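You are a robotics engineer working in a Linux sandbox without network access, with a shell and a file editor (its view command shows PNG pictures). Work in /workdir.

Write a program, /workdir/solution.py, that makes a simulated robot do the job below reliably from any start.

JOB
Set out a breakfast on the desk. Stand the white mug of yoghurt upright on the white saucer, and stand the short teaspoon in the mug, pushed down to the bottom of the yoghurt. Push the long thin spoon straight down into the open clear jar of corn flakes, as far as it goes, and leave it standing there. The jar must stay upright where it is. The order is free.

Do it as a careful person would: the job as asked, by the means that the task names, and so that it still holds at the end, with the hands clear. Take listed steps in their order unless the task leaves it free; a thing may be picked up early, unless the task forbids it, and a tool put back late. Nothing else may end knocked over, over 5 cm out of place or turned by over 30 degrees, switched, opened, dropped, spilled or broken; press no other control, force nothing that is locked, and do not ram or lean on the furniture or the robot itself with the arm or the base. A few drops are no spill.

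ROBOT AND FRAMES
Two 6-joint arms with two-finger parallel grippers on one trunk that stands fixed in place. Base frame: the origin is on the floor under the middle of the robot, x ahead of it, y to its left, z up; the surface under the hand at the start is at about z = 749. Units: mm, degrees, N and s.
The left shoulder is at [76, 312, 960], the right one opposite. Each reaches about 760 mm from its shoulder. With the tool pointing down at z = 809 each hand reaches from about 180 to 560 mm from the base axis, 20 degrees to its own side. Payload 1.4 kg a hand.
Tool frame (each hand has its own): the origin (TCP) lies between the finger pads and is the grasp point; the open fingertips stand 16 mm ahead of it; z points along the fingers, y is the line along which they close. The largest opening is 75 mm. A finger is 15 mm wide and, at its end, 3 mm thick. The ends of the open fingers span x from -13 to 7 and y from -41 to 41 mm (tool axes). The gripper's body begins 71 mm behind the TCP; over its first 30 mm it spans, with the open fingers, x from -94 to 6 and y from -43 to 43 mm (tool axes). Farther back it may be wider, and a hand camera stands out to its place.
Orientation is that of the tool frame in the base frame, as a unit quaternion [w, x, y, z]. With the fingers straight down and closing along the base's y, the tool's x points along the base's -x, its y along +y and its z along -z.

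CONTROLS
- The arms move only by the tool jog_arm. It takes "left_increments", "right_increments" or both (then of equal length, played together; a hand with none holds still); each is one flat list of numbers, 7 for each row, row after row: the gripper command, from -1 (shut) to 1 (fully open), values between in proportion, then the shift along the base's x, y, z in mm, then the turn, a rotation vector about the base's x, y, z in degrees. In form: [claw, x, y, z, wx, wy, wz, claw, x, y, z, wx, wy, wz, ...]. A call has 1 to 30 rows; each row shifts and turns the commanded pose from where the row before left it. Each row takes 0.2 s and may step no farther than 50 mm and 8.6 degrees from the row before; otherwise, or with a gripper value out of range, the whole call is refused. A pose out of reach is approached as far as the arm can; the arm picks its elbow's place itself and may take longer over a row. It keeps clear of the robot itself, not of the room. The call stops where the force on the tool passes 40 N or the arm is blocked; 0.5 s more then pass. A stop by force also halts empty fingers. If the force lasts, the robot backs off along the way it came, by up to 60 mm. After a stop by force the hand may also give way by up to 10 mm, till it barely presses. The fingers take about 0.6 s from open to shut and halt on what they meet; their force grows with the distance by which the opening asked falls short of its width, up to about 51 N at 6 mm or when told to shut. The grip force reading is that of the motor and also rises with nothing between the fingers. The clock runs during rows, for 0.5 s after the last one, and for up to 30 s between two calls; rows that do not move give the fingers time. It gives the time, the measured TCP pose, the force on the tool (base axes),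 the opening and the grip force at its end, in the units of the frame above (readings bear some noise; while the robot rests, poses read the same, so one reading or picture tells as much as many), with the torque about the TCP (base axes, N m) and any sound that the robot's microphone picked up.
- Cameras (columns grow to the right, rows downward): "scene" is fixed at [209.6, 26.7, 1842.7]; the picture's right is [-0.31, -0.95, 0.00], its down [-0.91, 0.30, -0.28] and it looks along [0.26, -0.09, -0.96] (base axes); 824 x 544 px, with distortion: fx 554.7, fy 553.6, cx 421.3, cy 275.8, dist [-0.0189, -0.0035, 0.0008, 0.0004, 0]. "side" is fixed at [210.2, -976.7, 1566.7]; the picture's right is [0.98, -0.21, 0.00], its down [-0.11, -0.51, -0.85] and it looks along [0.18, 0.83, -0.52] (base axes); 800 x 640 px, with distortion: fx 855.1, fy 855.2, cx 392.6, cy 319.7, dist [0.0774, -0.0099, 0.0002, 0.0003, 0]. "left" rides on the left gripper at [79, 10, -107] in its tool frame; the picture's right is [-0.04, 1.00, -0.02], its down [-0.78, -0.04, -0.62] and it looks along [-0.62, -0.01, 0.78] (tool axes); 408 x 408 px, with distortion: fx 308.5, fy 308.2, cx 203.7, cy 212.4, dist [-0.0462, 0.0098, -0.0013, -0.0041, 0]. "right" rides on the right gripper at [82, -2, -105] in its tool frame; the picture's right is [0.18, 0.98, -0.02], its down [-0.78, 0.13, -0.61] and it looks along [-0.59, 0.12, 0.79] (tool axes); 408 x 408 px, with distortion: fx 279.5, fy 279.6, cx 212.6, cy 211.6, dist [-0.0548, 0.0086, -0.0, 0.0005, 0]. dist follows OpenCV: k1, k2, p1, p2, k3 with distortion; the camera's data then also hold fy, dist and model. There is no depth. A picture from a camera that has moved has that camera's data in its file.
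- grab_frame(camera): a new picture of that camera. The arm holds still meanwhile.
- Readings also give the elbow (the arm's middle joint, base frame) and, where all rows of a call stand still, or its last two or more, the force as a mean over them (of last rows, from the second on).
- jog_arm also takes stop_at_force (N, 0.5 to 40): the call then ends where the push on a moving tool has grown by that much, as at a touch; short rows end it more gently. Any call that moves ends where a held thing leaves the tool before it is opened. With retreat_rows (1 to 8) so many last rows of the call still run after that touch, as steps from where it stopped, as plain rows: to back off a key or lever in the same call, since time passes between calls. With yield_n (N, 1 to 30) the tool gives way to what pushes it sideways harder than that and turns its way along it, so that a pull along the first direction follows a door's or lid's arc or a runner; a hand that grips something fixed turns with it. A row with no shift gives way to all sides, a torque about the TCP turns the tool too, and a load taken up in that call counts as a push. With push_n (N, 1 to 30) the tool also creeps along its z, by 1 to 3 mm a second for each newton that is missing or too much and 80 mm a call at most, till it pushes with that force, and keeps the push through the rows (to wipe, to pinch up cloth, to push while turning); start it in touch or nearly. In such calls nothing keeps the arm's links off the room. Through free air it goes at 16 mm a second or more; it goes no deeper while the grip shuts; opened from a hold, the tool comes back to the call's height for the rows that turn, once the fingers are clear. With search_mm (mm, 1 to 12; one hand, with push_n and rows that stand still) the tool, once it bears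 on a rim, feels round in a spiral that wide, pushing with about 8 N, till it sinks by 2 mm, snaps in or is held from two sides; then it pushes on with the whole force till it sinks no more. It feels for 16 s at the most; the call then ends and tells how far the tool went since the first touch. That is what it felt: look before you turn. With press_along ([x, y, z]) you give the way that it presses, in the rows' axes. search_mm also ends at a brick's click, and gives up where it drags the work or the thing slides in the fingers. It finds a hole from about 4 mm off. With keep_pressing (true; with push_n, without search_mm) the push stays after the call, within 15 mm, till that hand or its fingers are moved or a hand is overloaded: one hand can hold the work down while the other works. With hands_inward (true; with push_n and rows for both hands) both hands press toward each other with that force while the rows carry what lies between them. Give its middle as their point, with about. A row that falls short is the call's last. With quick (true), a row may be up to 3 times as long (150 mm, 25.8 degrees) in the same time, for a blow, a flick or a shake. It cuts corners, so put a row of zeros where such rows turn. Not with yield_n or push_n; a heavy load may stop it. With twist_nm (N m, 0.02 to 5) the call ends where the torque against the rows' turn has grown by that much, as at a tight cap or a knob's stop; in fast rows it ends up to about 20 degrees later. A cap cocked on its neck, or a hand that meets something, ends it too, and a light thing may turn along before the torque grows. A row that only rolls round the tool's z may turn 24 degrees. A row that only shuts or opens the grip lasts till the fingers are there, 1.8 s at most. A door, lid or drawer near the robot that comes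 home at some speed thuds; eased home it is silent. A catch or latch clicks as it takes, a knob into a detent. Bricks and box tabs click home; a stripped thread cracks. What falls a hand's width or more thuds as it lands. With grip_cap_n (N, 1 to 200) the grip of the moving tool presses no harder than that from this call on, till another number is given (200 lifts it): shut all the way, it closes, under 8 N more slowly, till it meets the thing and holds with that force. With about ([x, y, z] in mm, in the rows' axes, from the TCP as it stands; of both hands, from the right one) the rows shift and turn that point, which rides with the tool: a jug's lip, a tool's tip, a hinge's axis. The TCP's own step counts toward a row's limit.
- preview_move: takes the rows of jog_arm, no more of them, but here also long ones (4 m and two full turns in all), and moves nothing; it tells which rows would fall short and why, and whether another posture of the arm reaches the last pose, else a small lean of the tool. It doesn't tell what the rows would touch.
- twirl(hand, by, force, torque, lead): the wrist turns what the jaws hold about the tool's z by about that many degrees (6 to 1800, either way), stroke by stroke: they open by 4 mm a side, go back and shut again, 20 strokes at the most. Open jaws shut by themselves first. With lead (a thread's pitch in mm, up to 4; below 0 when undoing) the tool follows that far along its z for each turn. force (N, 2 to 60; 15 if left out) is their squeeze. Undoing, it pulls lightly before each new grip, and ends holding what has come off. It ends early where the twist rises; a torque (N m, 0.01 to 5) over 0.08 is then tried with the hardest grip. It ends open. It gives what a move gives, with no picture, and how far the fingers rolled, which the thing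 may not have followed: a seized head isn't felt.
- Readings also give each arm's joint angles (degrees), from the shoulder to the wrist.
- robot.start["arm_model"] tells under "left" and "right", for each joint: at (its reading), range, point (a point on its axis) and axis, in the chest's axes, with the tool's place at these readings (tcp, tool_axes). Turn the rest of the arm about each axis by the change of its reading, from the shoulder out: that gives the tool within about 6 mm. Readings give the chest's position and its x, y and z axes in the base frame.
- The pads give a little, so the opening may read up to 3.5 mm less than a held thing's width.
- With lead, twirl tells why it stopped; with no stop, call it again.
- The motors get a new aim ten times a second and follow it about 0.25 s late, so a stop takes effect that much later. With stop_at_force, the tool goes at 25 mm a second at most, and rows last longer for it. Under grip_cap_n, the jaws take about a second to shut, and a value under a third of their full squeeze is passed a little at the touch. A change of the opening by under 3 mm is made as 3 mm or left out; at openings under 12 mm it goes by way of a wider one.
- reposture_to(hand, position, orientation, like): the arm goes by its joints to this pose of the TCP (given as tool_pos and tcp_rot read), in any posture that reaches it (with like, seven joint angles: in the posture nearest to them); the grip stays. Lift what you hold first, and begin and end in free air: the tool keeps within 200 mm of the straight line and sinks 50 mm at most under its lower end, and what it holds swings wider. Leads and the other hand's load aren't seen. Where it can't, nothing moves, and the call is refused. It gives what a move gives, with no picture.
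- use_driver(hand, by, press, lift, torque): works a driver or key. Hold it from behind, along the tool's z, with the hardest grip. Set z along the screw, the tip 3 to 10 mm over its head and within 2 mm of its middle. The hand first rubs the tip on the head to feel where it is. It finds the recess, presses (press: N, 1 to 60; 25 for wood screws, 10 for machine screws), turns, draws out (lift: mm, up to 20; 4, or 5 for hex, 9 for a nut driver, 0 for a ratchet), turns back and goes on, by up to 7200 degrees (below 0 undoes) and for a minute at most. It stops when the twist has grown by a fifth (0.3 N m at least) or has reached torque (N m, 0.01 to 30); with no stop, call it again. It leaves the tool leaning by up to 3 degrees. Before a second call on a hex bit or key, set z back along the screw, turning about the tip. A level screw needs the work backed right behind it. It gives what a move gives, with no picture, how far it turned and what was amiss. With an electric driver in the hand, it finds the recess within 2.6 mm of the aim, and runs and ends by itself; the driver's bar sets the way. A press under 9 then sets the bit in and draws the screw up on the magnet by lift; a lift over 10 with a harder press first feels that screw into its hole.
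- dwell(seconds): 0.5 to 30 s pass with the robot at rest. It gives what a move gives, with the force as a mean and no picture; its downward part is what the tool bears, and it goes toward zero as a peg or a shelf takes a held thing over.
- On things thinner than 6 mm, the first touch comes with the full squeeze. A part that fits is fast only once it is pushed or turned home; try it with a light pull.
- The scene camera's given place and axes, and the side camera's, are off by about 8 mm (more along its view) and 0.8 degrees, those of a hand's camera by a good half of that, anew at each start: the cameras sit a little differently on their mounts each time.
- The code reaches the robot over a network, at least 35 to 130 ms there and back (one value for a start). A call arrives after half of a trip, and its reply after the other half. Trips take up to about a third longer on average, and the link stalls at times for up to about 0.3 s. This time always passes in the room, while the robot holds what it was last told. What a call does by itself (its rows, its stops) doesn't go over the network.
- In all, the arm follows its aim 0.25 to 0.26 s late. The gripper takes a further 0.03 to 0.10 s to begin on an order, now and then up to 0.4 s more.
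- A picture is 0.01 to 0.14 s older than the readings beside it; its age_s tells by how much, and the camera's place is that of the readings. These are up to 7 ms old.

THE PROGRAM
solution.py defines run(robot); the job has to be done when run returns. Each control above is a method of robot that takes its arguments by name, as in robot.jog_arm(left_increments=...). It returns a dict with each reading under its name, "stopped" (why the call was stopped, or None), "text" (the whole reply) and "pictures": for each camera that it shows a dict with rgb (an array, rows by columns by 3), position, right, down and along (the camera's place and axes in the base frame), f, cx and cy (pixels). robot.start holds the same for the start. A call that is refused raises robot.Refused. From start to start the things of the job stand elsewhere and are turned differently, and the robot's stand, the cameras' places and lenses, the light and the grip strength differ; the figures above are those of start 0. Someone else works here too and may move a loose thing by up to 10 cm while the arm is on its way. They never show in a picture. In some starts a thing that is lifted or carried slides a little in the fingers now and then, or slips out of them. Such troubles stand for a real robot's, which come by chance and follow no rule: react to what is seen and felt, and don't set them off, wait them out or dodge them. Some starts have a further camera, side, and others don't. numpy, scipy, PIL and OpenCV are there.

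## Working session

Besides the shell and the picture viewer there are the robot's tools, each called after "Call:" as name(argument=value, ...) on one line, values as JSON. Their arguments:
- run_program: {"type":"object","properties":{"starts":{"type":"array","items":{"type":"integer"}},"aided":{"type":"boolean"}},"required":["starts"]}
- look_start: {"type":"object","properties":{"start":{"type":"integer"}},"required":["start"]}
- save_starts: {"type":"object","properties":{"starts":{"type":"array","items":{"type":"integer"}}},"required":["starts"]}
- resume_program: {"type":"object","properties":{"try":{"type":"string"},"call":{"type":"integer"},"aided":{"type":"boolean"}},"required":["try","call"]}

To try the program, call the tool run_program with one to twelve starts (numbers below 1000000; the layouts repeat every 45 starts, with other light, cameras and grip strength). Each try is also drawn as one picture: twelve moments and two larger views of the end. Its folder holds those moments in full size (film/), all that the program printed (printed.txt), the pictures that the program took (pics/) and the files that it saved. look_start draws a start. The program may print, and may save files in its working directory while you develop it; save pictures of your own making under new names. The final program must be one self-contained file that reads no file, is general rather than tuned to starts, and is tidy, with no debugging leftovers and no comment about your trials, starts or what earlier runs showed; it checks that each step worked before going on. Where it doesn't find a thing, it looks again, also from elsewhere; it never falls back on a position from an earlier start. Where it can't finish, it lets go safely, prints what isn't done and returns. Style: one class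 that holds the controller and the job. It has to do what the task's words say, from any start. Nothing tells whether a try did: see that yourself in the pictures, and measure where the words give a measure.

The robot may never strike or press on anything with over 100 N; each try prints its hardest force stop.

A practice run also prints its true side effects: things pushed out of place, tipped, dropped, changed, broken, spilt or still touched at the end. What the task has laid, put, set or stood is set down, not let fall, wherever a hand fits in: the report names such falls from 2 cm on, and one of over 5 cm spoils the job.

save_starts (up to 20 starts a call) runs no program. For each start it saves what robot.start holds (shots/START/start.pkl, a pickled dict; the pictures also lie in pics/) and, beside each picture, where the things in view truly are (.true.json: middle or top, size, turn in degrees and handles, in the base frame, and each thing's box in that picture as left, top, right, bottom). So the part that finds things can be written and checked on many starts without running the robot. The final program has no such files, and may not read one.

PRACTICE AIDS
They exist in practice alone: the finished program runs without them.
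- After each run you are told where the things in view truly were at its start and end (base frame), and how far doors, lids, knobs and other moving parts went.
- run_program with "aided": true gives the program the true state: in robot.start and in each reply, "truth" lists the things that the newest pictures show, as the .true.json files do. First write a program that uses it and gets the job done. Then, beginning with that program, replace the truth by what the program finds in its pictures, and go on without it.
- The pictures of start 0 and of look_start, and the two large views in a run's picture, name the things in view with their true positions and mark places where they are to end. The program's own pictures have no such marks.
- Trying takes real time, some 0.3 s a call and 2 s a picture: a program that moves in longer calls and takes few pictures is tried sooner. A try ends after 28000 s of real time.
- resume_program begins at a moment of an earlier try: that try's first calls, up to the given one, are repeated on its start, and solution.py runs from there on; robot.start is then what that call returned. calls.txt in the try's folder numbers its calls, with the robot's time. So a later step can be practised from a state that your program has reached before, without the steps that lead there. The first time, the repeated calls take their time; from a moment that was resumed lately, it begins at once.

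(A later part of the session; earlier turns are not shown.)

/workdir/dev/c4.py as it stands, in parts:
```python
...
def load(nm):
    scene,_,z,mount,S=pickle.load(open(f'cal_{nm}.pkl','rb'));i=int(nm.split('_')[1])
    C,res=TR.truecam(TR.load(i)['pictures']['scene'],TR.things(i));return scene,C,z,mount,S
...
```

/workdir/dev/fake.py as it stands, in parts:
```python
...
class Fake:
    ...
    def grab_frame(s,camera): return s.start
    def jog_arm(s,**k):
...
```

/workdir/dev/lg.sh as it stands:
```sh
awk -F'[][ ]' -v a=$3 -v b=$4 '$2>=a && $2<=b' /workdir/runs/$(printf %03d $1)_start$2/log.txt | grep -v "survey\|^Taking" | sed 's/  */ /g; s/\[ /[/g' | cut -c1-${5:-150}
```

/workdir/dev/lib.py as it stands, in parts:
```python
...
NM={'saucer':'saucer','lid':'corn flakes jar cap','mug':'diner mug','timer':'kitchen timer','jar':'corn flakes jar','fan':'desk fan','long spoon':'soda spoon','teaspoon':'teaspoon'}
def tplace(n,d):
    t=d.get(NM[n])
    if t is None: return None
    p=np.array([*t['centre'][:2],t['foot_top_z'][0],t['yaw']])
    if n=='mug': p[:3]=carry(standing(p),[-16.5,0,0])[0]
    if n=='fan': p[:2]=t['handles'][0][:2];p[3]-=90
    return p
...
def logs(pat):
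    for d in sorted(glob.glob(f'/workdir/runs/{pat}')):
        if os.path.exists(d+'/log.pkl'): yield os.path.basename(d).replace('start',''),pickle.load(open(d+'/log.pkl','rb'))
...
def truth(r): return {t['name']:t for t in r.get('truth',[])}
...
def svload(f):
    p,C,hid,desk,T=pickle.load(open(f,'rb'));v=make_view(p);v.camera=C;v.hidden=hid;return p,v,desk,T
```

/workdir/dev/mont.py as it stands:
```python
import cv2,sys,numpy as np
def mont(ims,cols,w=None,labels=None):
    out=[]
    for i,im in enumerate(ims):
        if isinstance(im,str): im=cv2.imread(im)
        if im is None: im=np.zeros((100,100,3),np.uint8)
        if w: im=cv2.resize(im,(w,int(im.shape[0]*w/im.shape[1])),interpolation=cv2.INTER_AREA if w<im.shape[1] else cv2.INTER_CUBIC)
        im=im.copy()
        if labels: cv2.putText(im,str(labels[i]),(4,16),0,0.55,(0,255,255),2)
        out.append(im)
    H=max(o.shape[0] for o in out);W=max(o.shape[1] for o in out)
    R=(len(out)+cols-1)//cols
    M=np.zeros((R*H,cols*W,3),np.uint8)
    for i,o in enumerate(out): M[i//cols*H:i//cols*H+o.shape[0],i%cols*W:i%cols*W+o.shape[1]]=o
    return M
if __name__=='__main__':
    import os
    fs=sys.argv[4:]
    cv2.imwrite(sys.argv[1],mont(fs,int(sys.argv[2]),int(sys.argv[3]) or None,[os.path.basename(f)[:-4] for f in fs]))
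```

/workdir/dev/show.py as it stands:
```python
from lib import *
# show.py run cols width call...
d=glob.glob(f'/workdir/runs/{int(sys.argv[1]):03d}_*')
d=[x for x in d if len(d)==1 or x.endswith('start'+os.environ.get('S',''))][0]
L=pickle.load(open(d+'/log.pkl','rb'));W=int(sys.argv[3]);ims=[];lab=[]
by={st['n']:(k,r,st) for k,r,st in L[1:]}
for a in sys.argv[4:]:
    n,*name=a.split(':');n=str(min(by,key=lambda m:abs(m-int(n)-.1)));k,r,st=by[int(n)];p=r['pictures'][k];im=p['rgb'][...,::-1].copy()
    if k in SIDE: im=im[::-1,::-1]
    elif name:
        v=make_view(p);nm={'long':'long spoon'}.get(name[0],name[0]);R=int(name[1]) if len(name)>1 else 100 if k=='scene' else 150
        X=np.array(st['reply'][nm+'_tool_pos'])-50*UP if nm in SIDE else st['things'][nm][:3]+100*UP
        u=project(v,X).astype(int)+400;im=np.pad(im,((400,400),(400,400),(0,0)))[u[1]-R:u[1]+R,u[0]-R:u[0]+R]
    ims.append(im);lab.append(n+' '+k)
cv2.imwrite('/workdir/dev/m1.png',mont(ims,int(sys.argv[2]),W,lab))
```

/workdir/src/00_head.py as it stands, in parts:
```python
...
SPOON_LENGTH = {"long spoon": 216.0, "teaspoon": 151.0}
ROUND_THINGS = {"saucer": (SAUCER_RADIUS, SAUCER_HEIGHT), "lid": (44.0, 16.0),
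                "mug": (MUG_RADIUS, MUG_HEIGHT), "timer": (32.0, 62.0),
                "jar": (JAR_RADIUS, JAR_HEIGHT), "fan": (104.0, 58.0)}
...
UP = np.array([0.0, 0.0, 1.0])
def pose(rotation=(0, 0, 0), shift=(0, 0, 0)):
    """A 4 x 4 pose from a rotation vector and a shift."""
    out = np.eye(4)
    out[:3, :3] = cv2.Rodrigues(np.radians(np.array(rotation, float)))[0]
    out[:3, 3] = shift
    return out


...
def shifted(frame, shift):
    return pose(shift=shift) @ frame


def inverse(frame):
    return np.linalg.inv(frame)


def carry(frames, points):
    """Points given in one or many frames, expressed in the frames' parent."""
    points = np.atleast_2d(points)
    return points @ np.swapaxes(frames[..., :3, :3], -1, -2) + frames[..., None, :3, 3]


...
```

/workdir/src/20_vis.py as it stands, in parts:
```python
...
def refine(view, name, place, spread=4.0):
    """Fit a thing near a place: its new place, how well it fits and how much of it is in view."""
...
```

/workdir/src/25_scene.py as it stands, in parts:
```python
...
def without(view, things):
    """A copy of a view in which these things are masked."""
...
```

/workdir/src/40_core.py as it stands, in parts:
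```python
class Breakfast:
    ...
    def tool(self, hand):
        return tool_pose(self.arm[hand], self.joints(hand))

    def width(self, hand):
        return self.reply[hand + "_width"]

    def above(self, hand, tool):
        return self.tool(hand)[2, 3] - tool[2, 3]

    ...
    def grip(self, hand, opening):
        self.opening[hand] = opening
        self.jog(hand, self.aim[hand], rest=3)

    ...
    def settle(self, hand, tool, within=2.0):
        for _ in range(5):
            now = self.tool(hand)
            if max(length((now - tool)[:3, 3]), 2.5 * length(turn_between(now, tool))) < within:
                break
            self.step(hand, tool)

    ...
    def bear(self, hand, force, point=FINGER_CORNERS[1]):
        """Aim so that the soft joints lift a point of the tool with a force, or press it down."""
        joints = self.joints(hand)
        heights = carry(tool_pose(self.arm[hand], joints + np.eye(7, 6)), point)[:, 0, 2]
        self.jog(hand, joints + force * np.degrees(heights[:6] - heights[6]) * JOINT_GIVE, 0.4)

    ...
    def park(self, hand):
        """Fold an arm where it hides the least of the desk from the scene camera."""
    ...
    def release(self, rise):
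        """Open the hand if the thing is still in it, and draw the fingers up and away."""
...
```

View /workdir/dev/m1.png

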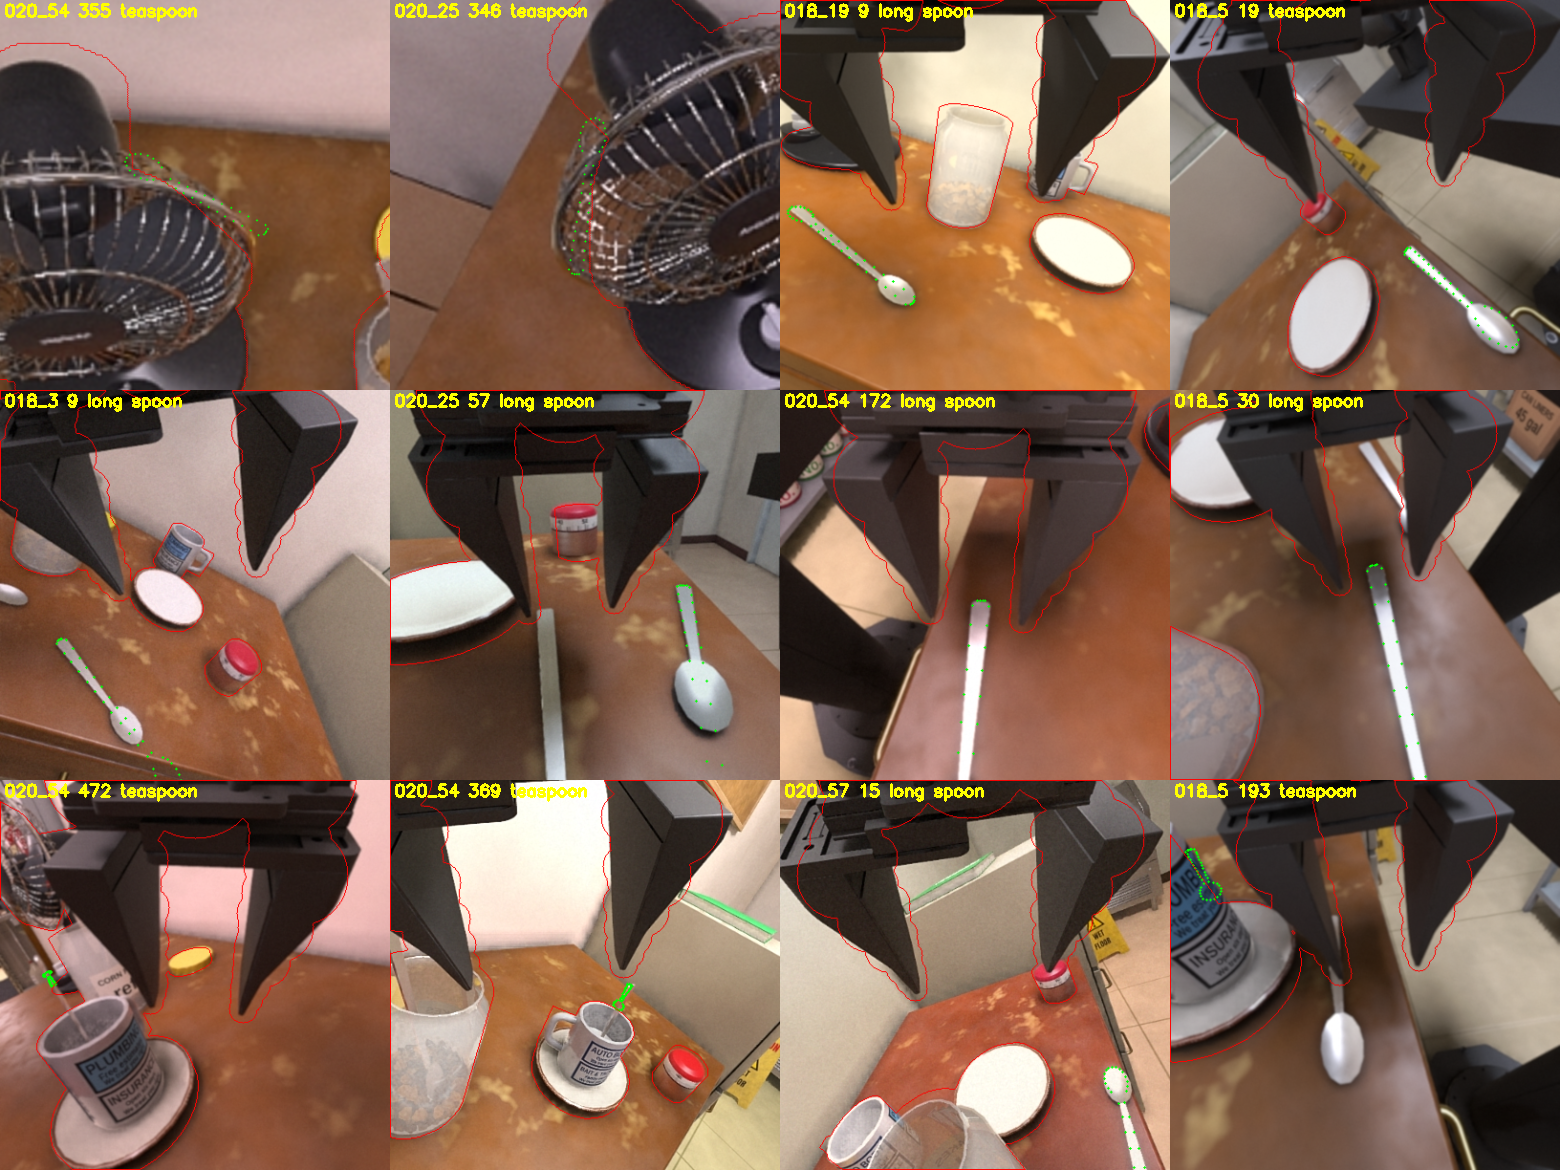

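```bash
cd /workdir/dev; export OMP_NUM_THREADS=1 OPENBLAS_NUM_THREADS=1; cat j2.py; cat > j3.py <<'E'
from lib import *
for nm,L in logs(sys.argv[1]):
    o=[];TT={}
    for k,r,st in L[1:]:
        T=truth(r);TT.update(T);t=T.get('teaspoon')
        if t and t['tilt']>45:
            m=tplace('mug',TT);o.append(f"{st['n']}@{r['time']:.0f}s{'H' if st['held'] else ''} t{t['tilt']} y{t['yaw']} {np.array(t['centre'])-m[:3]} f{t['foot_top_z'][0]-m[2]:.0f}")
    print(nm,*o[:6],sep='\n   ')
E
python3 j3.py '0[12][80]*'; ls ../runs/020_start23 ../runs/020_start23/film; sh lg.sh 20 23 150 999 | tail -42
```

```text
from lib import *
for nm,L in logs(sys.argv[1]):
    o=[];last=None
    for k,r,st in L[1:]:
        T=truth(r)
        if 'corn flakes jar' in T: J=np.array(T['corn flakes jar']['centre'])
        if 'soda spoon' in T and T['soda spoon']['tilt']>45 and T['soda spoon']['centre'][2]-J[2]<60:
            t=T['soda spoon'];c=np.array(t['centre'])-J
            if last is None or length(c-last)>1.5:
                last=c;o.append(f'{st["n"]}:{c.astype(int)} t{t["tilt"]} y{t["yaw"]:.0f} h{np.ptp(t["foot_top_z"]):.0f}')
                if st['held'] and st['held'].name=='long spoon':
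                    B=restore(L,st);F=B.tool(B.held.hand)@inverse(B.held.hold);o[-1]+=f' side{np.degrees(F[2,1]):.1f}'
    print(nm,' | '.join(o[:4]))
010_13
010_2
../runs/020_start23:
calls.txt
film
film.png
jog.pkl
log.pkl
log.txt
pics
printed.txt
solution.py

../runs/020_start23/film:
00_0s.png
01_47s.png
02_80s.png
03_109s.png
04_145s.png
05_183s.png
06_227s.png
07_296s.png
08_353s.png
09_443s.png
10_481s.png
11_516s.png
[246 456s] confirm jar 39 0.97
[246 456s] confirm saucer 66 0.97
[247 456s] close look teaspoon [0.3 -1. 0. -0.7] 0.97 0.6
[248 458s] step [3.7 1. 2. ] [0.2 -0.3 0.4] z 40.7 [-3.3, -2.1, 1.6] 44.2
[249 459s] step [1.6 0.3 2.2] [0.1 -0.3 -0.2] z 31.6 [0.3, -1.0, 1.8] 44.2
[250 460s] step [-0.4 -0.7 -2.1] [-0.3 0.2 -0.1] z 25.9 [-1.5, -1.1, 0.6] 44.2
[251 461s] step [0.8 0.3 0.8] [0.1 -0.3 -0.1] z 20.7 [-2.1, -2.2, 3.0] 44.2
[252 462s] step [0.4 0.7 5. ] [0.1 -0.3 -0. ] z 19.7 [-0.5, 0.4, 4.5] 44.2
[253 463s] step [1.2 0.6 6.3] [0.2 -0.3 -0.1] z 20.0 [-1.4, -1.1, 6.8] 44.2
[254 464s] down 2.07
[255 466s] shut 10.9 56.0
[257 469s] step [-3. -0.7 -7.1] [0.1 0.7 -0.2] z 30.9 [0.8, 0.3, -2.7] 10.9
[258 470s] step [-0.8 1.1 -0.3] [0.2 0.1 0.1] z 48.6 [0.6, -0.2, -2.4] 10.9
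[259 471s] step [-0.2 -0.5 -0.5] [-0.2 0. -0. ] z 57.5 [-1.4, -2.1, -2.2] 10.9
[260 471s] truth right [382.0, -165.0, 789.0] -78.0 1 [786.0, 792.0] model [391.8 -167.5 788.5] [21.2 -97.7 0.4]
[263 481s] step [-0.3 1.1 1.1] [0. -0.1 -0. ] z 256.1 [-0.8, -0.2, 1.3] 10.9
[264 481s] truth scene [526.0, -126.0, 953.0] -158.0 89 [877.0, 1028.0] model [536.8 -127.7 950.9] [0.2 0.1 -100. ]
[264 481s] confirm mug 2 0.89
[264 481s] confirm saucer 38 0.96
[265 481s] truth right [526.0, -126.0, 953.0] -158.0 89 [877.0, 1028.0] model [536.8 -127.7 950.9] [0.2 0.1 -100. ]
[266 483s] step [-1.5 -0.7 -1. ] [-0. 0.5 -0.1] z 237.1 [-0.1, 0.0, 1.7] 10.9
[267 484s] step [0.8 -0.1 0. ] [-0. 0.1 0.3] z 219.1 [0.1, 0.7, 2.2] 10.9
[268 486s] step [-0.3 -1. 0.1] [-0.1 0.1 -0.2] z 201.2 [-0.2, 0.0, 2.9] 10.9
[269 487s] step [0.5 -1.5 -0.1] [-0. -0.2 -0.2] z 183.2 [-1.0, 0.7, 3.2] 10.9
[270 489s] step [-0.2 0.4 -0.2] [-0.1 -0. 0.2] z 165.0 [-0.7, -1.0, 2.3] 10.9
[271 490s] step [1. -1.3 0.5] [0. -0.3 -0.1] z 154.5 [-0.5, -0.6, 3.9] 10.9
[272 491s] step [-0.2 0.8 -1.2] [0. -0.3 0.1] z 147.3 [-0.1, -1.5, 3.6] 10.9
[273 492s] step [-0.3 0.1 2.2] [-0. 0. 0.1] z 143.5 [-1.3, -0.9, 2.1] 11.1
[274 493s] step [1.9 1.5 5.4] [0.4 -1.1 0.2] z 142.9 [-1.7, -0.4, 3.0] 10.9
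[275 494s] step [2.8 -0. 5.8] [0.4 -1.3 -0. ] z 142.8 [-0.5, -0.4, 3.4] 10.9
[275 494s] touch -0.21
[276 495s] bottom -1.55
[278 499s] step [0.2 0.9 -0.5] [0.1 -0.5 0.1] z 143.1 [2.6, 0.0, -2.8] 10.9
[279 499s] truth right [528.0, -128.0, 841.0] -141.0 90 [765.0, 916.0] model [537.6 -127.8 838.1] [0.9 0.2 -100. ]
[281 502s] step [-2.1 0.2 -4.3] [-0.1 0.9 0.2] z 153.2 [0.1, 0.4, -4.8] 44.0
[282 503s] step [-0.6 -0.6 0.3] [0. -0.1 -0. ] z 171.5 [0.0, 0.0, -3.5] 44.0
[283 504s] step [-0.2 0.4 -0.3] [0. -0.1 0.1] z 189.2 [0.0, -0.6, -3.4] 44.0
[284 506s] step [0.2 -0.2 -1.5] [0. 0.1 -0. ] z 205.8 [-2.1, 0.3, -4.4] 44.0
[285 507s] step [-0.9 0.2 1.2] [0. -0. 0.] z 225.0 [0.5, -1.1, -2.5] 44.0
[286 509s] step [1.1 -0.2 -0.2] [-0. 0.1 -0.1] z 242.8 [0.2, 0.5, -2.7] 44.0
[287 510s] step [0.4 0.6 -0.2] [0. -0. 0.] z 254.9 [0.2, -1.2, -2.1] 44.0
[289 516s] mug off saucer 3.23Traceback (most recent call last):
  File "/workdir/dev/j3.py", line 7, in <module>
    m=tplace('mug',TT);o.append(f"{st['n']}@{r['time']:.0f}s{'H' if st['held'] else ''} t{t['tilt']} y{t['yaw']} {np.array(t['centre'])-m[:3]} f{t['foot_top_z'][0]-m[2]:.0f}")
                                             ~^^^^^^^^
KeyError: 'time'
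```

```bash
cd /workdir/dev; export OMP_NUM_THREADS=1 OPENBLAS_NUM_THREADS=1; sed -i "s/r\['time'\]/st['reply']['time']/" j3.py; python3 j3.py '018*';python3 j3.py '020*'; S=23 python3 show.py 20 4 390 265 279 264:mug:60 289:mug:60
```

```text
018_19
   410@783sH t90 y134.0 [ -0.3  -0.3 191. ] f115
   411@783sH t90 y134.0 [ -0.3  -0.3 191. ] f115
   424@799sH t91 y94.0 [ 2.7  1.7 82. ] f7
   434@817s t90 y85.0 [ 2.7  4.7 82. ] f7
018_3
   318@580sH t90 y-43.0 [ -2.    2.7 192. ] f116
   319@580sH t90 y-43.0 [ -2.    2.7 192. ] f116
   333@597sH t91 y-44.0 [-3.  -1.3 82. ] f7
   345@616s t90 y48.0 [-2.  -1.3 82. ] f7
018_46
   184@331sH t91 y128.0 [  1.9   1.7 197. ] f122
   185@331sH t91 y128.0 [  1.9   1.7 197. ] f122
   202@350sH t89 y-113.0 [ 2.9 -2.3 82. ] f7
   212@368s t90 y163.0 [ 1.9 -4.3 82. ] f7
   215@379s t90 y163.0 [ 1.9 -4.3 82. ] f7
   218@384s t90 y163.0 [ 1.9 -4.3 82. ] f7
018_5
   250@463sH t89 y91.0 [  2.6  -1.3 188. ] f112
   251@463sH t89 y91.0 [  2.6  -1.3 188. ] f112
   265@480sH t89 y105.0 [ 2.6 -0.3 83. ] f7
   275@498s t90 y103.0 [ 2.6  0.7 83. ] f7
020_23
   264@481sH t89 y-158.0 [ -4.7  -0.3 195. ] f119
   265@481sH t89 y-158.0 [ -4.7  -0.3 195. ] f119
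   279@499sH t90 y-141.0 [-2.7 -2.3 83. ] f7
   289@516s t67 y-141.0 [18.3 13.7 78. ] f7
020_25
   316@589sH t91 y69.0 [  0.3  -7.4 193. ] f118
   317@589sH t91 y69.0 [  0.3  -7.4 193. ] f118
   336@612sH t89 y-100.0 [-5.7 -6.4 86. ] f11
   346@634s t90 y81.0 [-4.7 -8.4 82. ] f7
020_37
   221@369sH t90 y144.0 [ -2.5  -0.2 190. ] f115
   222@369sH t90 y143.0 [ -2.5  -0.2 190. ] f115
   236@386sH t91 y8.0 [ 1.5  1.8 82. ] f7
   246@402s t90 y-139.0 [ 1.5  1.8 82. ] f7
020_54
   192@360sH t90 y135.0 [ -5.8   2.9 193. ] f117
   193@360sH t90 y135.0 [ -5.8   2.9 193. ] f117
   208@381sH t89 y124.0 [-4.8  1.9 83. ] f7
   218@400s t90 y-138.0 [-5.8  2.9 83. ] f7
   221@413s t90 y-138.0 [-5.8  2.9 83. ] f7
   224@418s t90 y-138.0 [-5.8  2.9 83. ] f7
020_57
   255@454sH t88 y171.0 [ -2.9   2.6 189. ] f114
   256@454sH t88 y171.0 [ -2.9   2.6 189. ] f114
   270@472sH t90 y138.0 [-0.9  1.6 83. ] f7
   280@489s t90 y172.0 [-1.9  2.6 82. ] f7
020_58
   200@335sH t89 y-141.0 [ -4.7  -1.7 190. ] f114
   201@335sH t89 y-141.0 [ -4.7  -1.7 190. ] f114
   216@354sH t91 y9.0 [-0.7 -0.7 83. ] f7
   226@371s t90 y145.0 [ 0.3 -0.7 82. ] f7
```

View /workdir/dev/m1.png

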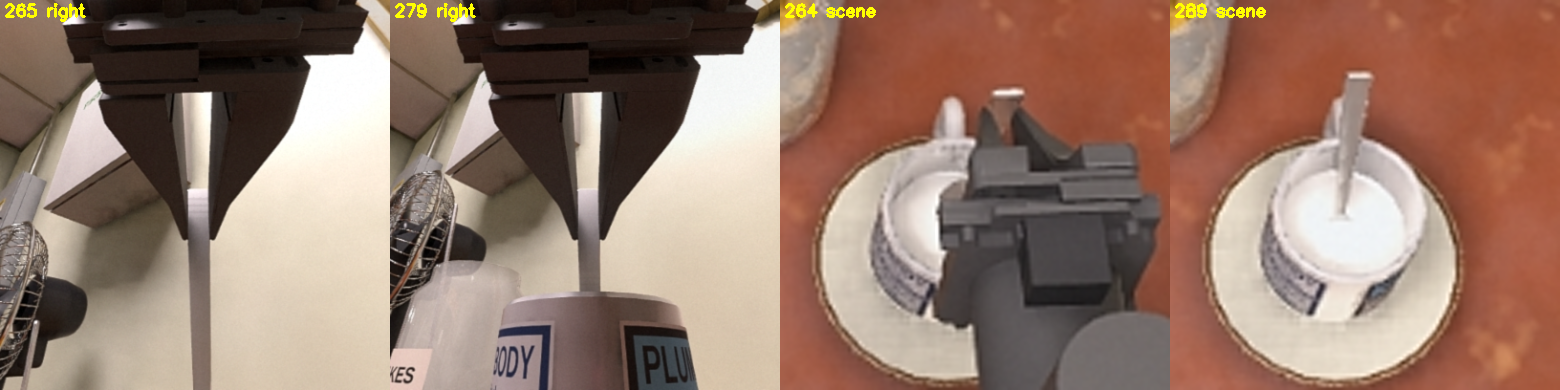

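```bash
cd /workdir/dev; cat mkres.py; ls exp*.py; cat > expA.py <<'E'
def exp(B,robot):
    def show(tag):
        r=robot.grab_frame(camera='scene');T={t['name']:t for t in r['truth']}
        if 'teaspoon' not in T: r=robot.grab_frame(camera='right');T={t['name']:t for t in r['truth']}
        t=T.get('teaspoon');print(tag,t and (t['centre'],t['tilt'],t['yaw']),B.tool('right')[:3,3].round(1))
    j=B.jog
    def jog(hand,aims,*a,**k):
        aims=np.atleast_2d(aims)
        for part in np.array_split(aims,min(len(aims),5)):
            j(hand,part,*a,**k);show('jog')
    B.jog=jog
    show('start')
    B.release(112);B.done.add('teaspoon');print('park');B.park('right')
E
python3 mkres.py 20 23 279 expA.py; sed -n 277,292p ../runs/020_start23/calls.txt | cut -c1-200
```

```text
from lib import *
import base64
run,start,call=map(int,sys.argv[1:4]);d=f'/workdir/runs/{run:03d}_start{start}'
L=pickle.load(open(d+'/log.pkl','rb'));J=pickle.load(open(d+'/jog.pkl','rb'))
st=[s for k,r,s in L[1:] if s['n']<=call][-1];st.pop('reply')
st['aim']={h:a for n,h,a,*_ in J if n<=call}
src=''.join(open(f).read() for f in sorted(glob.glob('/workdir/src/*.py')))
tail=open('tail.py').read().replace('P=Proxy();B=Dev(P)','''P=Proxy();P.start={**robot.start,'pictures':{c:robot.grab_frame(camera=c)['pictures'][c] for c in('scene','left','right')}};B=Dev(P)
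    import base64;st=pickle.loads(base64.b64decode(STATE));B.aim.update(st.pop('aim'));B.scene.camera=st.pop('cam');vars(B).update(st)''').replace('B.run()','exp(B,robot)')
open('../solution.py','w').write(src+f'\nSTATE={base64.b64encode(pickle.dumps(st))!r}\n'+open(sys.argv[4]).read()+tail)
exp1.py
exp2.py
exp3.py
277 497.3 s jog_arm
278 498.6 s jog_arm
279 498.7 s grab_frame
280 500.5 s jog_arm
281 501.8 s jog_arm
282 503.0 s jog_arm
283 504.4 s jog_arm
284 505.8 s jog_arm
285 507.2 s jog_arm
286 508.7 s jog_arm
287 509.9 s jog_arm
288 515.6 s jog_arm
289 515.7 s grab_frame
```

Call:
resume_program(try="020_start23", call=279, aided=true)

```text
start 23: the program ran to its end; ended at 522 s after 30 calls; force stops 0; side effects: none; picture: runs/021_start23/film.png
truly, at the start (base frame, mm): 
truly, at the end (base frame, mm): diner mug middle [544.0, -116.0, 805.0], turned 36.0 degrees; saucer middle [528.0, -129.0, 760.0], turned 168.0 degrees; teaspoon middle [528.0, -128.0, 841.0], turned -143.0 degrees; soda spoon middle [531.0, 43.0, 861.0], turned -30.0 degrees; corn flakes jar middle [554.0, 28.0, 824.0], turned -111.0 degrees; desk fan vanes middle [548.0, 313.0, 1014.0], turned to 0.0 degrees (shut 0.0, open 180.0); desk fan speed dial middle [519.0, 313.0, 796.0], turned to 0.0 degrees (shut 0.0, open 120.0); desk fan middle [589.0, 312.0, 949.0], turned -91.0 degrees; dial middle [342.0, -307.0, 797.0], turned to 0.0 degrees (shut 0.0, open 355.0); kitchen timer middle [342.0, -307.0, 766.0], turned -94.0 degrees
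truly, parts that move: desk fan vanes turns from 0 (shut) to 180 (open) degrees: 0 at the start, 0 to 0 on the way, 0 at the end; desk fan speed dial turns from 0 (shut) to 120 (open) degrees: 0 at the start, 0 to 0 on the way, 0 at the end; dial turns from 0 (shut) to 355 (open) degrees: 0 at the start, 0 to 0 on the way, 0 at the end; desk drawer slides from 0 (shut) to 300 (open) mm: 0 at the start, 0 to 0 on the way, 0 at the end; first aid cabinet door turns from 0 (shut) to 105 (open) degrees: 0 at the start, 0 to 0 on the way, 0 at the end
```

```bash
cd /workdir/dev; grep -v "step\|truth" ../runs/021_start23/log.txt; cat > t23.py <<'E'
from lib import *
for r in (20,21):
    J=pickle.load(open(f'/workdir/runs/0{r}_start23/jog.pkl','rb'))
    for n,h,a,rows,rep,_ in J[-(10 if r==20 else 14):]:
        print(r,n,a,rows,rep[h+'_tool_pos'],rep[h+'_width'])
E
python3 t23.py
```

```text
start ([528.0, -128.0, 841.0], 90, -141.0) [ 525.3 -137.9  889.4]
jog ([528.0, -128.0, 841.0], 90, -143.0) [ 524.1 -139.1  885.8]
jog ([528.0, -128.0, 841.0], 90, -143.0) [ 522.9 -138.3  899.7]
jog ([528.0, -128.0, 841.0], 90, -143.0) [ 525.6 -138.1  918.2]
jog ([528.0, -128.0, 841.0], 90, -143.0) [ 524.7 -137.3  934.3]
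jog ([528.0, -128.0, 841.0], 90, -143.0) [ 525.  -138.3  952.2]
jog ([528.0, -128.0, 841.0], 90, -143.0) [ 525.1 -138.2  970.7]
jog ([528.0, -128.0, 841.0], 90, -143.0) [ 526.4 -137.9  988.7]
jog ([528.0, -128.0, 841.0], 90, -143.0) [ 525.7 -138.2 1002.8]
park
jog ([528.0, -128.0, 841.0], 90, -143.0) [ 465.8  -78.4 1013.6]
jog ([528.0, -128.0, 841.0], 90, -143.0) [ 386.5  -42.2 1029.1]
jog ([528.0, -128.0, 841.0], 90, -143.0) [ 298.3  -37.6 1044.2]
jog ([528.0, -128.0, 841.0], 90, -143.0) [ 214.7  -69.4 1057.5]
jog ([528.0, -128.0, 841.0], 90, -143.0) [ 177.8  -96.6 1061.8]
20 278 [ 10.6  28.9 132.2 -55.9 -28.   -2.3] 3 [524.7, -135.2, 879.7] 10.9
20 280 [ 10.6  28.9 132.2 -55.9 -28.   -2.3] 5 [523.0, -135.9, 876.0] 44.0
20 281 [ 10.7  26.  131.8 -53.6 -28.   -2.4] 3 [522.5, -135.3, 889.8] 44.0
20 282 [ 10.7  23.1 131.2 -51.  -27.8  -2.4] 3 [523.9, -135.4, 908.3] 44.0
20 283 [ 10.7  19.8 130.  -46.4 -27.8  -2.4] 4 [524.3, -135.1, 925.3] 44.0
20 284 [ 10.7  16.6 128.7 -41.8 -27.7  -2.4] 4 [525.1, -135.5, 942.9] 44.0
20 285 [ 10.7  13.8 127.3 -37.7 -27.7  -2.4] 4 [523.8, -135.5, 961.5] 44.0
20 286 [ 10.6  11.4 125.3 -33.2 -27.8  -2.4] 4 [525.2, -135.5, 979.7] 44.0
20 287 [ 10.6   9.7 124.2 -30.5 -27.9  -2.4] 3 [525.0, -135.6, 991.9] 44.0
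20 288 [ 60. -30. 112.  62.   0.   0.] 25 [175.2, -102.1, 1058.4] 44.0
21 1 [ 10.6  28.9 132.2 -55.9 -28.   -2.3] 5 [523.0, -135.9, 876.3] 44.0
21 2 [ 10.7  26.  131.8 -53.6 -28.   -2.4] 3 [522.2, -136.0, 890.4] 44.0
21 3 [ 10.7  23.1 131.  -50.7 -28.   -2.5] 4 [524.5, -135.3, 908.3] 44.0
21 4 [ 10.7  19.8 130.2 -46.6 -27.9  -2.5] 4 [524.3, -135.0, 924.9] 44.0
21 5 [ 10.7  16.7 129.  -42.4 -27.7  -2.6] 4 [524.3, -136.0, 942.9] 44.0
21 6 [ 10.7  13.9 127.4 -38.  -27.7  -2.6] 4 [524.1, -135.8, 961.1] 44.0
21 7 [ 10.7  11.4 125.5 -33.7 -27.7  -2.6] 4 [525.5, -136.0, 979.1] 44.0
21 8 [ 10.7   9.6 124.3 -30.6 -27.7  -2.6] 3 [524.9, -135.8, 992.8] 44.0
21 9 [ 21.5   1.3 122.1 -10.8 -21.8  -1.8] 7 [463.6, -78.0, 1005.0] 44.0
21 10 [ 32.5  -7.7 119.2  10.  -15.6  -1.3] 7 [383.1, -43.1, 1022.0] 44.0
21 11 [ 43.5 -16.6 116.3  30.8  -9.3  -0.8] 7 [294.8, -40.5, 1037.7] 44.0
21 12 [ 54.5 -25.5 113.4  51.6  -3.1  -0.3] 7 [211.2, -74.6, 1052.9] 44.0
21 13 [ 60. -30. 112.  62.   0.   0.] 4 [174.4, -102.8, 1057.6] 44.0
```

```bash
cd /workdir; cat > solution.py <<'E'
def run(robot):
    for k in range(3):
        r=robot.grab_frame(camera='scene');T={t['name']:t for t in r['truth']}
        t=T.get('teaspoon');print(t and (t['centre'],t['tilt'],t['yaw']));robot.dwell(seconds=3)
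E
```

```text
(no output)
```

Call:
resume_program(try="020_start23", call=287, aided=true)

```text
start 23: the program ran to its end; ended at 521 s after 6 calls; force stops 0; side effects: none; picture: runs/022_start23/film.png
truly, at the start (base frame, mm): 
truly, at the end (base frame, mm): diner mug middle [544.0, -116.0, 805.0], turned 36.0 degrees; saucer middle [528.0, -129.0, 760.0], turned 168.0 degrees; teaspoon middle [549.0, -112.0, 836.0], turned -141.0 degrees; soda spoon middle [531.0, 43.0, 861.0], turned -30.0 degrees; corn flakes jar middle [554.0, 28.0, 824.0], turned -111.0 degrees; desk fan vanes middle [548.0, 313.0, 1014.0], turned to 0.0 degrees (shut 0.0, open 180.0); dial middle [342.0, -307.0, 797.0], turned to 0.0 degrees (shut 0.0, open 355.0); kitchen timer middle [342.0, -307.0, 766.0], turned -94.0 degrees; corn flakes jar cap middle [699.0, 60.0, 757.0], turned -140.0 degrees; desk fan speed dial middle [519.0, 313.0, 796.0], turned to 0.0 degrees (shut 0.0, open 120.0); desk fan middle [589.0, 312.0, 949.0], turned -91.0 degrees; desk drawer middle [418.0, 48.0, 641.0], slid to 0.0 (shut 0.0, open 300.0)
truly, parts that move: dial turns from 0 (shut) to 355 (open) degrees: 0 at the start, 0 to 0 on the way, 0 at the end; desk fan vanes turns from 0 (shut) to 180 (open) degrees: 0 at the start, 0 to 0 on the way, 0 at the end; desk drawer slides from 0 (shut) to 300 (open) mm: 0 at the start, 0 to 0 on the way, 0 at the end; desk fan speed dial turns from 0 (shut) to 120 (open) degrees: 0 at the start, 0 to 0 on the way, 0 at the end
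([549.0, -112.0, 836.0], 67, -141.0)
([549.0, -112.0, 836.0], 67, -141.0)
([549.0, -112.0, 836.0], 67, -141.0)
```

Call:
resume_program(try="020_start23", call=280, aided=true)

```text
start 23: the program ran to its end; ended at 512 s after 6 calls; force stops 0; side effects: none; picture: runs/023_start23/film.png
truly, at the start (base frame, mm): 
truly, at the end (base frame, mm): diner mug middle [544.0, -116.0, 805.0], turned 36.0 degrees; saucer middle [528.0, -129.0, 760.0], turned 168.0 degrees; teaspoon middle [549.0, -112.0, 836.0], turned -141.0 degrees; soda spoon middle [531.0, 43.0, 861.0], turned -30.0 degrees; corn flakes jar middle [554.0, 28.0, 824.0], turned -111.0 degrees; dial middle [342.0, -307.0, 797.0], turned to 0.0 degrees (shut 0.0, open 355.0); kitchen timer middle [342.0, -307.0, 766.0], turned -94.0 degrees; desk fan vanes middle [548.0, 313.0, 1014.0], turned to 0.0 degrees (shut 0.0, open 180.0); corn flakes jar cap middle [699.0, 60.0, 757.0], turned -140.0 degrees; desk drawer middle [418.0, 48.0, 641.0], slid to 0.0 (shut 0.0, open 300.0); desk fan speed dial middle [519.0, 313.0, 796.0], turned to 0.0 degrees (shut 0.0, open 120.0); desk fan middle [589.0, 312.0, 949.0], turned -91.0 degrees
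truly, parts that move: dial turns from 0 (shut) to 355 (open) degrees: 0 at the start, 0 to 0 on the way, 0 at the end; desk fan vanes turns from 0 (shut) to 180 (open) degrees: 0 at the start, 0 to 0 on the way, 0 at the end; desk drawer slides from 0 (shut) to 300 (open) mm: 0 at the start, 0 to 0 on the way, 0 at the end; desk fan speed dial turns from 0 (shut) to 120 (open) degrees: 0 at the start, 0 to 0 on the way, 0 at the end
([549.0, -112.0, 836.0], 67, -141.0)
([549.0, -112.0, 836.0], 67, -141.0)
([549.0, -112.0, 836.0], 67, -141.0)
```

```bash
cd /workdir/dev; cat > expA.py <<'E'
def exp(B,robot):
    h='right'
    def show(tag):
        r=robot.grab_frame(camera='scene');T={t['name']:t for t in r['truth']}
        t=T.get('teaspoon');print(tag,t and (t['centre'],t['tilt'],t['yaw']),B.tool(h)[:3,3].round(1),B.width(h));return t
    tool=B.tool(h);F=tool@inverse(B.held.hold);tip=carry(F,[75.5,0,0])[0];B.held=None
    def ease():
        B.reply=robot.jog_arm(right_increments=[-1,0,0,0,0,0,0]*4,grip_cap_n=3);show(' eased')
        B.reply=robot.jog_arm(right_increments=[2*44/75-1,0,0,0,0,0,0]*4,grip_cap_n=200);B.opening[h]=44
    show('start');ease();show('open')
    for k,lean in enumerate([0,0,0,0,0,2,-2,4,-4,7]):
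        B.settle(h,tool,1.0);B.grip(h,0)
        t2=pose(lean*tool[:3,1],tip)@shifted(tool,-tip);B.settle(h,t2,1.5)
        B.bear(h,-5);B.bear(h,0);B.settle(h,shifted(t2,B.above(h,t2)*UP),2.5);show(f'held {lean}')
        if k in(3,4): B.grip(h,44)
        else: ease()
        if abs(show('open')['tilt']-90)>12: break
E
python3 mkres.py 20 23 279 expA.py
```

```text
(no output)
```

Call:
resume_program(try="020_start23", call=279, aided=true)

```text
start 23: the program ran to its end; ended at 565 s after 62 calls; force stops 0; side effects: the hand isn't clear of teaspoon; picture: runs/024_start23/film.png
truly, at the start (base frame, mm): 
truly, at the end (base frame, mm): diner mug middle [543.0, -116.0, 805.0], turned 36.0 degrees; saucer middle [528.0, -129.0, 760.0], turned 168.0 degrees; teaspoon middle [510.0, -141.0, 838.0], turned 37.0 degrees; soda spoon middle [531.0, 43.0, 861.0], turned -30.0 degrees; corn flakes jar middle [554.0, 28.0, 824.0], turned -111.0 degrees; dial middle [342.0, -307.0, 797.0], turned to 0.0 degrees (shut 0.0, open 355.0); kitchen timer middle [342.0, -307.0, 766.0], turned -94.0 degrees; desk fan vanes middle [548.0, 313.0, 1014.0], turned to 0.0 degrees (shut 0.0, open 180.0); corn flakes jar cap middle [699.0, 60.0, 757.0], turned -140.0 degrees; desk drawer middle [418.0, 48.0, 641.0], slid to 0.0 (shut 0.0, open 300.0); desk fan speed dial middle [519.0, 313.0, 796.0], turned to 0.0 degrees (shut 0.0, open 120.0); desk fan middle [589.0, 312.0, 949.0], turned -91.0 degrees
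truly, parts that move: dial turns from 0 (shut) to 355 (open) degrees: 0 at the start, 0 to 0 on the way, 0 at the end; desk fan vanes turns from 0 (shut) to 180 (open) degrees: 0 at the start, 0 to 0 on the way, 0 at the end; desk drawer slides from 0 (shut) to 300 (open) mm: 0 at the start, 0 to 0 on the way, 0 at the end; desk fan speed dial turns from 0 (shut) to 120 (open) degrees: 0 at the start, 0 to 0 on the way, 0 at the end
```

```bash
cd /workdir/dev; grep -v "step\|truth" ../runs/024_start23/log.txt
```

```text
start ([528.0, -128.0, 841.0], 90, -141.0) [ 525.3 -137.9  889.4] 10.9
 eased ([528.0, -128.0, 841.0], 90, -146.0) [ 525.3 -138.8  889.2] 11.8
open ([527.0, -128.0, 841.0], 90, -143.0) [ 523.8 -138.3  886.3] 43.7
held 0 ([527.0, -128.0, 841.0], 90, 2.0) [ 524.7 -139.3  887.8] 10.9
 eased ([527.0, -127.0, 841.0], 90, 112.0) [ 524.6 -139.2  887.8] 11.8
open ([527.0, -127.0, 841.0], 90, -142.0) [ 524.9 -139.1  888.5] 43.7
held 0 ([527.0, -128.0, 841.0], 90, 53.0) [ 525.8 -138.1  890.1] 10.9
 eased ([527.0, -128.0, 841.0], 90, 103.0) [ 525.9 -138.   890.9] 11.8
open ([527.0, -128.0, 841.0], 90, -143.0) [ 525.9 -138.   890.9] 43.7
held 0 ([527.0, -128.0, 841.0], 90, 170.0) [ 525.1 -137.7  889.1] 10.9
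 eased ([527.0, -127.0, 841.0], 90, 110.0) [ 525.  -137.6  888.6] 11.8
open ([527.0, -127.0, 841.0], 90, -142.0) [ 525.  -137.6  888.6] 43.7
held 0 ([527.0, -127.0, 841.0], 90, 117.0) [ 525.7 -138.   889.8] 10.9
open ([527.0, -127.0, 841.0], 90, -143.0) [ 525.6 -138.1  889. ] 44.0
held 0 ([527.0, -127.0, 841.0], 90, 73.0) [ 524.8 -138.   889.3] 10.9
open ([527.0, -127.0, 841.0], 90, -143.0) [ 524.4 -138.1  888.2] 44.0
held 2 ([530.0, -125.0, 841.0], 88, -142.0) [ 528.8 -134.8  889.4] 10.9
 eased ([530.0, -125.0, 841.0], 88, -142.0) [ 528.7 -134.9  889.1] 11.8
open ([510.0, -141.0, 838.0], 108, 37.0) [ 528.7 -134.9  889.1] 43.7
```

```bash
cd /workdir/dev; export OMP_NUM_THREADS=1 OPENBLAS_NUM_THREADS=1; cat s1.py | head -30; cat > u4.py <<'E'
from lib import *
R=[];Y=[]
for f in sorted(glob.glob('sv/*.pkl')):
    p,v,desk,T=svload(f);W={n:tplace(n,T) for n in NM if NM[n] in T and T[NM[n]]['tilt']<20}
    o={n:q for n,q in W.items() if n in ROUND_THINGS}
    for n in SPOON_LENGTH:
        if n in W:
            r=refine(without(v,o),n,W[n]);R.append((r.seen,r.fit,r.unbroken,r.score,f,n))
print(len(R))
for r in sorted(R)[:14]: print(np.round(r[:4],2).tolist(),r[4:])
print(np.percentile([r[1] for r in R],[0,1,5,50]).tolist())
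E
python3 u4.py
```

```text
from lib import *
import re
for nm,L in logs(sys.argv[1]):
    run,i=nm.split('_');i=int(i)
    ns={int(m) for m in re.findall(r'\[(\d+) \d+s\] survey',open(f'/workdir/runs/{run}_start{i}/log.txt').read())}
    if not os.path.exists(f'/workdir/shots/{i}/pics/000_scene.true.json'): continue
    C,_=TR.truecam(TR.load(i)['pictures']['scene'],TR.things(i));T=TR.allthings(i);desk=tworld(i)[0];last=None
    for k,r,st in L[1:]:
        T={**T,**truth(r)}
        if k=='scene' and st['n'] in ns:
            sig=np.array([T[NM[n]]['centre'] for n in('mug','saucer','jar','long spoon','teaspoon')])
            if last is None or abs(sig-last).max()>3:
                last=sig;B=restore(L,st);B.scene.camera=C;B.arm={h:arm_model(h,0*ARM_DOUBT) for h in SIDE};v=B.view(k,r['pictures'][k])
                pickle.dump((r['pictures'][k],C,v.hidden,desk,T),open(f'sv/{nm}_{st["n"]}.pkl','wb'))
165
[0.56, 0.96, 1.0, 0.29] ('sv/000_5_0.pkl', 'long spoon')
[0.6, 0.56, 0.69, 0.2] ('sv/014_1_406.pkl', 'teaspoon')
[0.63, 0.67, 0.85, 0.23] ('sv/014_1_156.pkl', 'teaspoon')
[0.63, 0.69, 0.85, 0.26] ('sv/014_1_362.pkl', 'teaspoon')
[0.65, 0.93, 1.0, 0.31] ('sv/000_13_0.pkl', 'teaspoon')
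[0.67, 0.99, 1.0, 0.45] ('sv/000_24_0.pkl', 'teaspoon')
[0.77, 0.92, 1.0, 0.38] ('sv/000_22_0.pkl', 'teaspoon')
[0.81, 0.92, 1.0, 0.44] ('sv/000_7_0.pkl', 'long spoon')
[0.81, 0.98, 1.0, 0.46] ('sv/000_8_0.pkl', 'long spoon')
[0.86, 0.96, 1.0, 0.44] ('sv/000_6_0.pkl', 'teaspoon')
[0.86, 0.97, 1.0, 0.52] ('sv/000_1_0.pkl', 'long spoon')
[0.88, 0.88, 1.0, 0.39] ('sv/014_12_103.pkl', 'long spoon')
[0.98, 0.86, 1.0, 0.39] ('sv/000_42_0.pkl', 'teaspoon')
[0.98, 0.88, 1.0, 0.39] ('sv/012_42_119.pkl', 'long spoon')
[0.5568129967617661, 0.6024442451456432, 0.6814625920146749, 0.9398307433245952]
```

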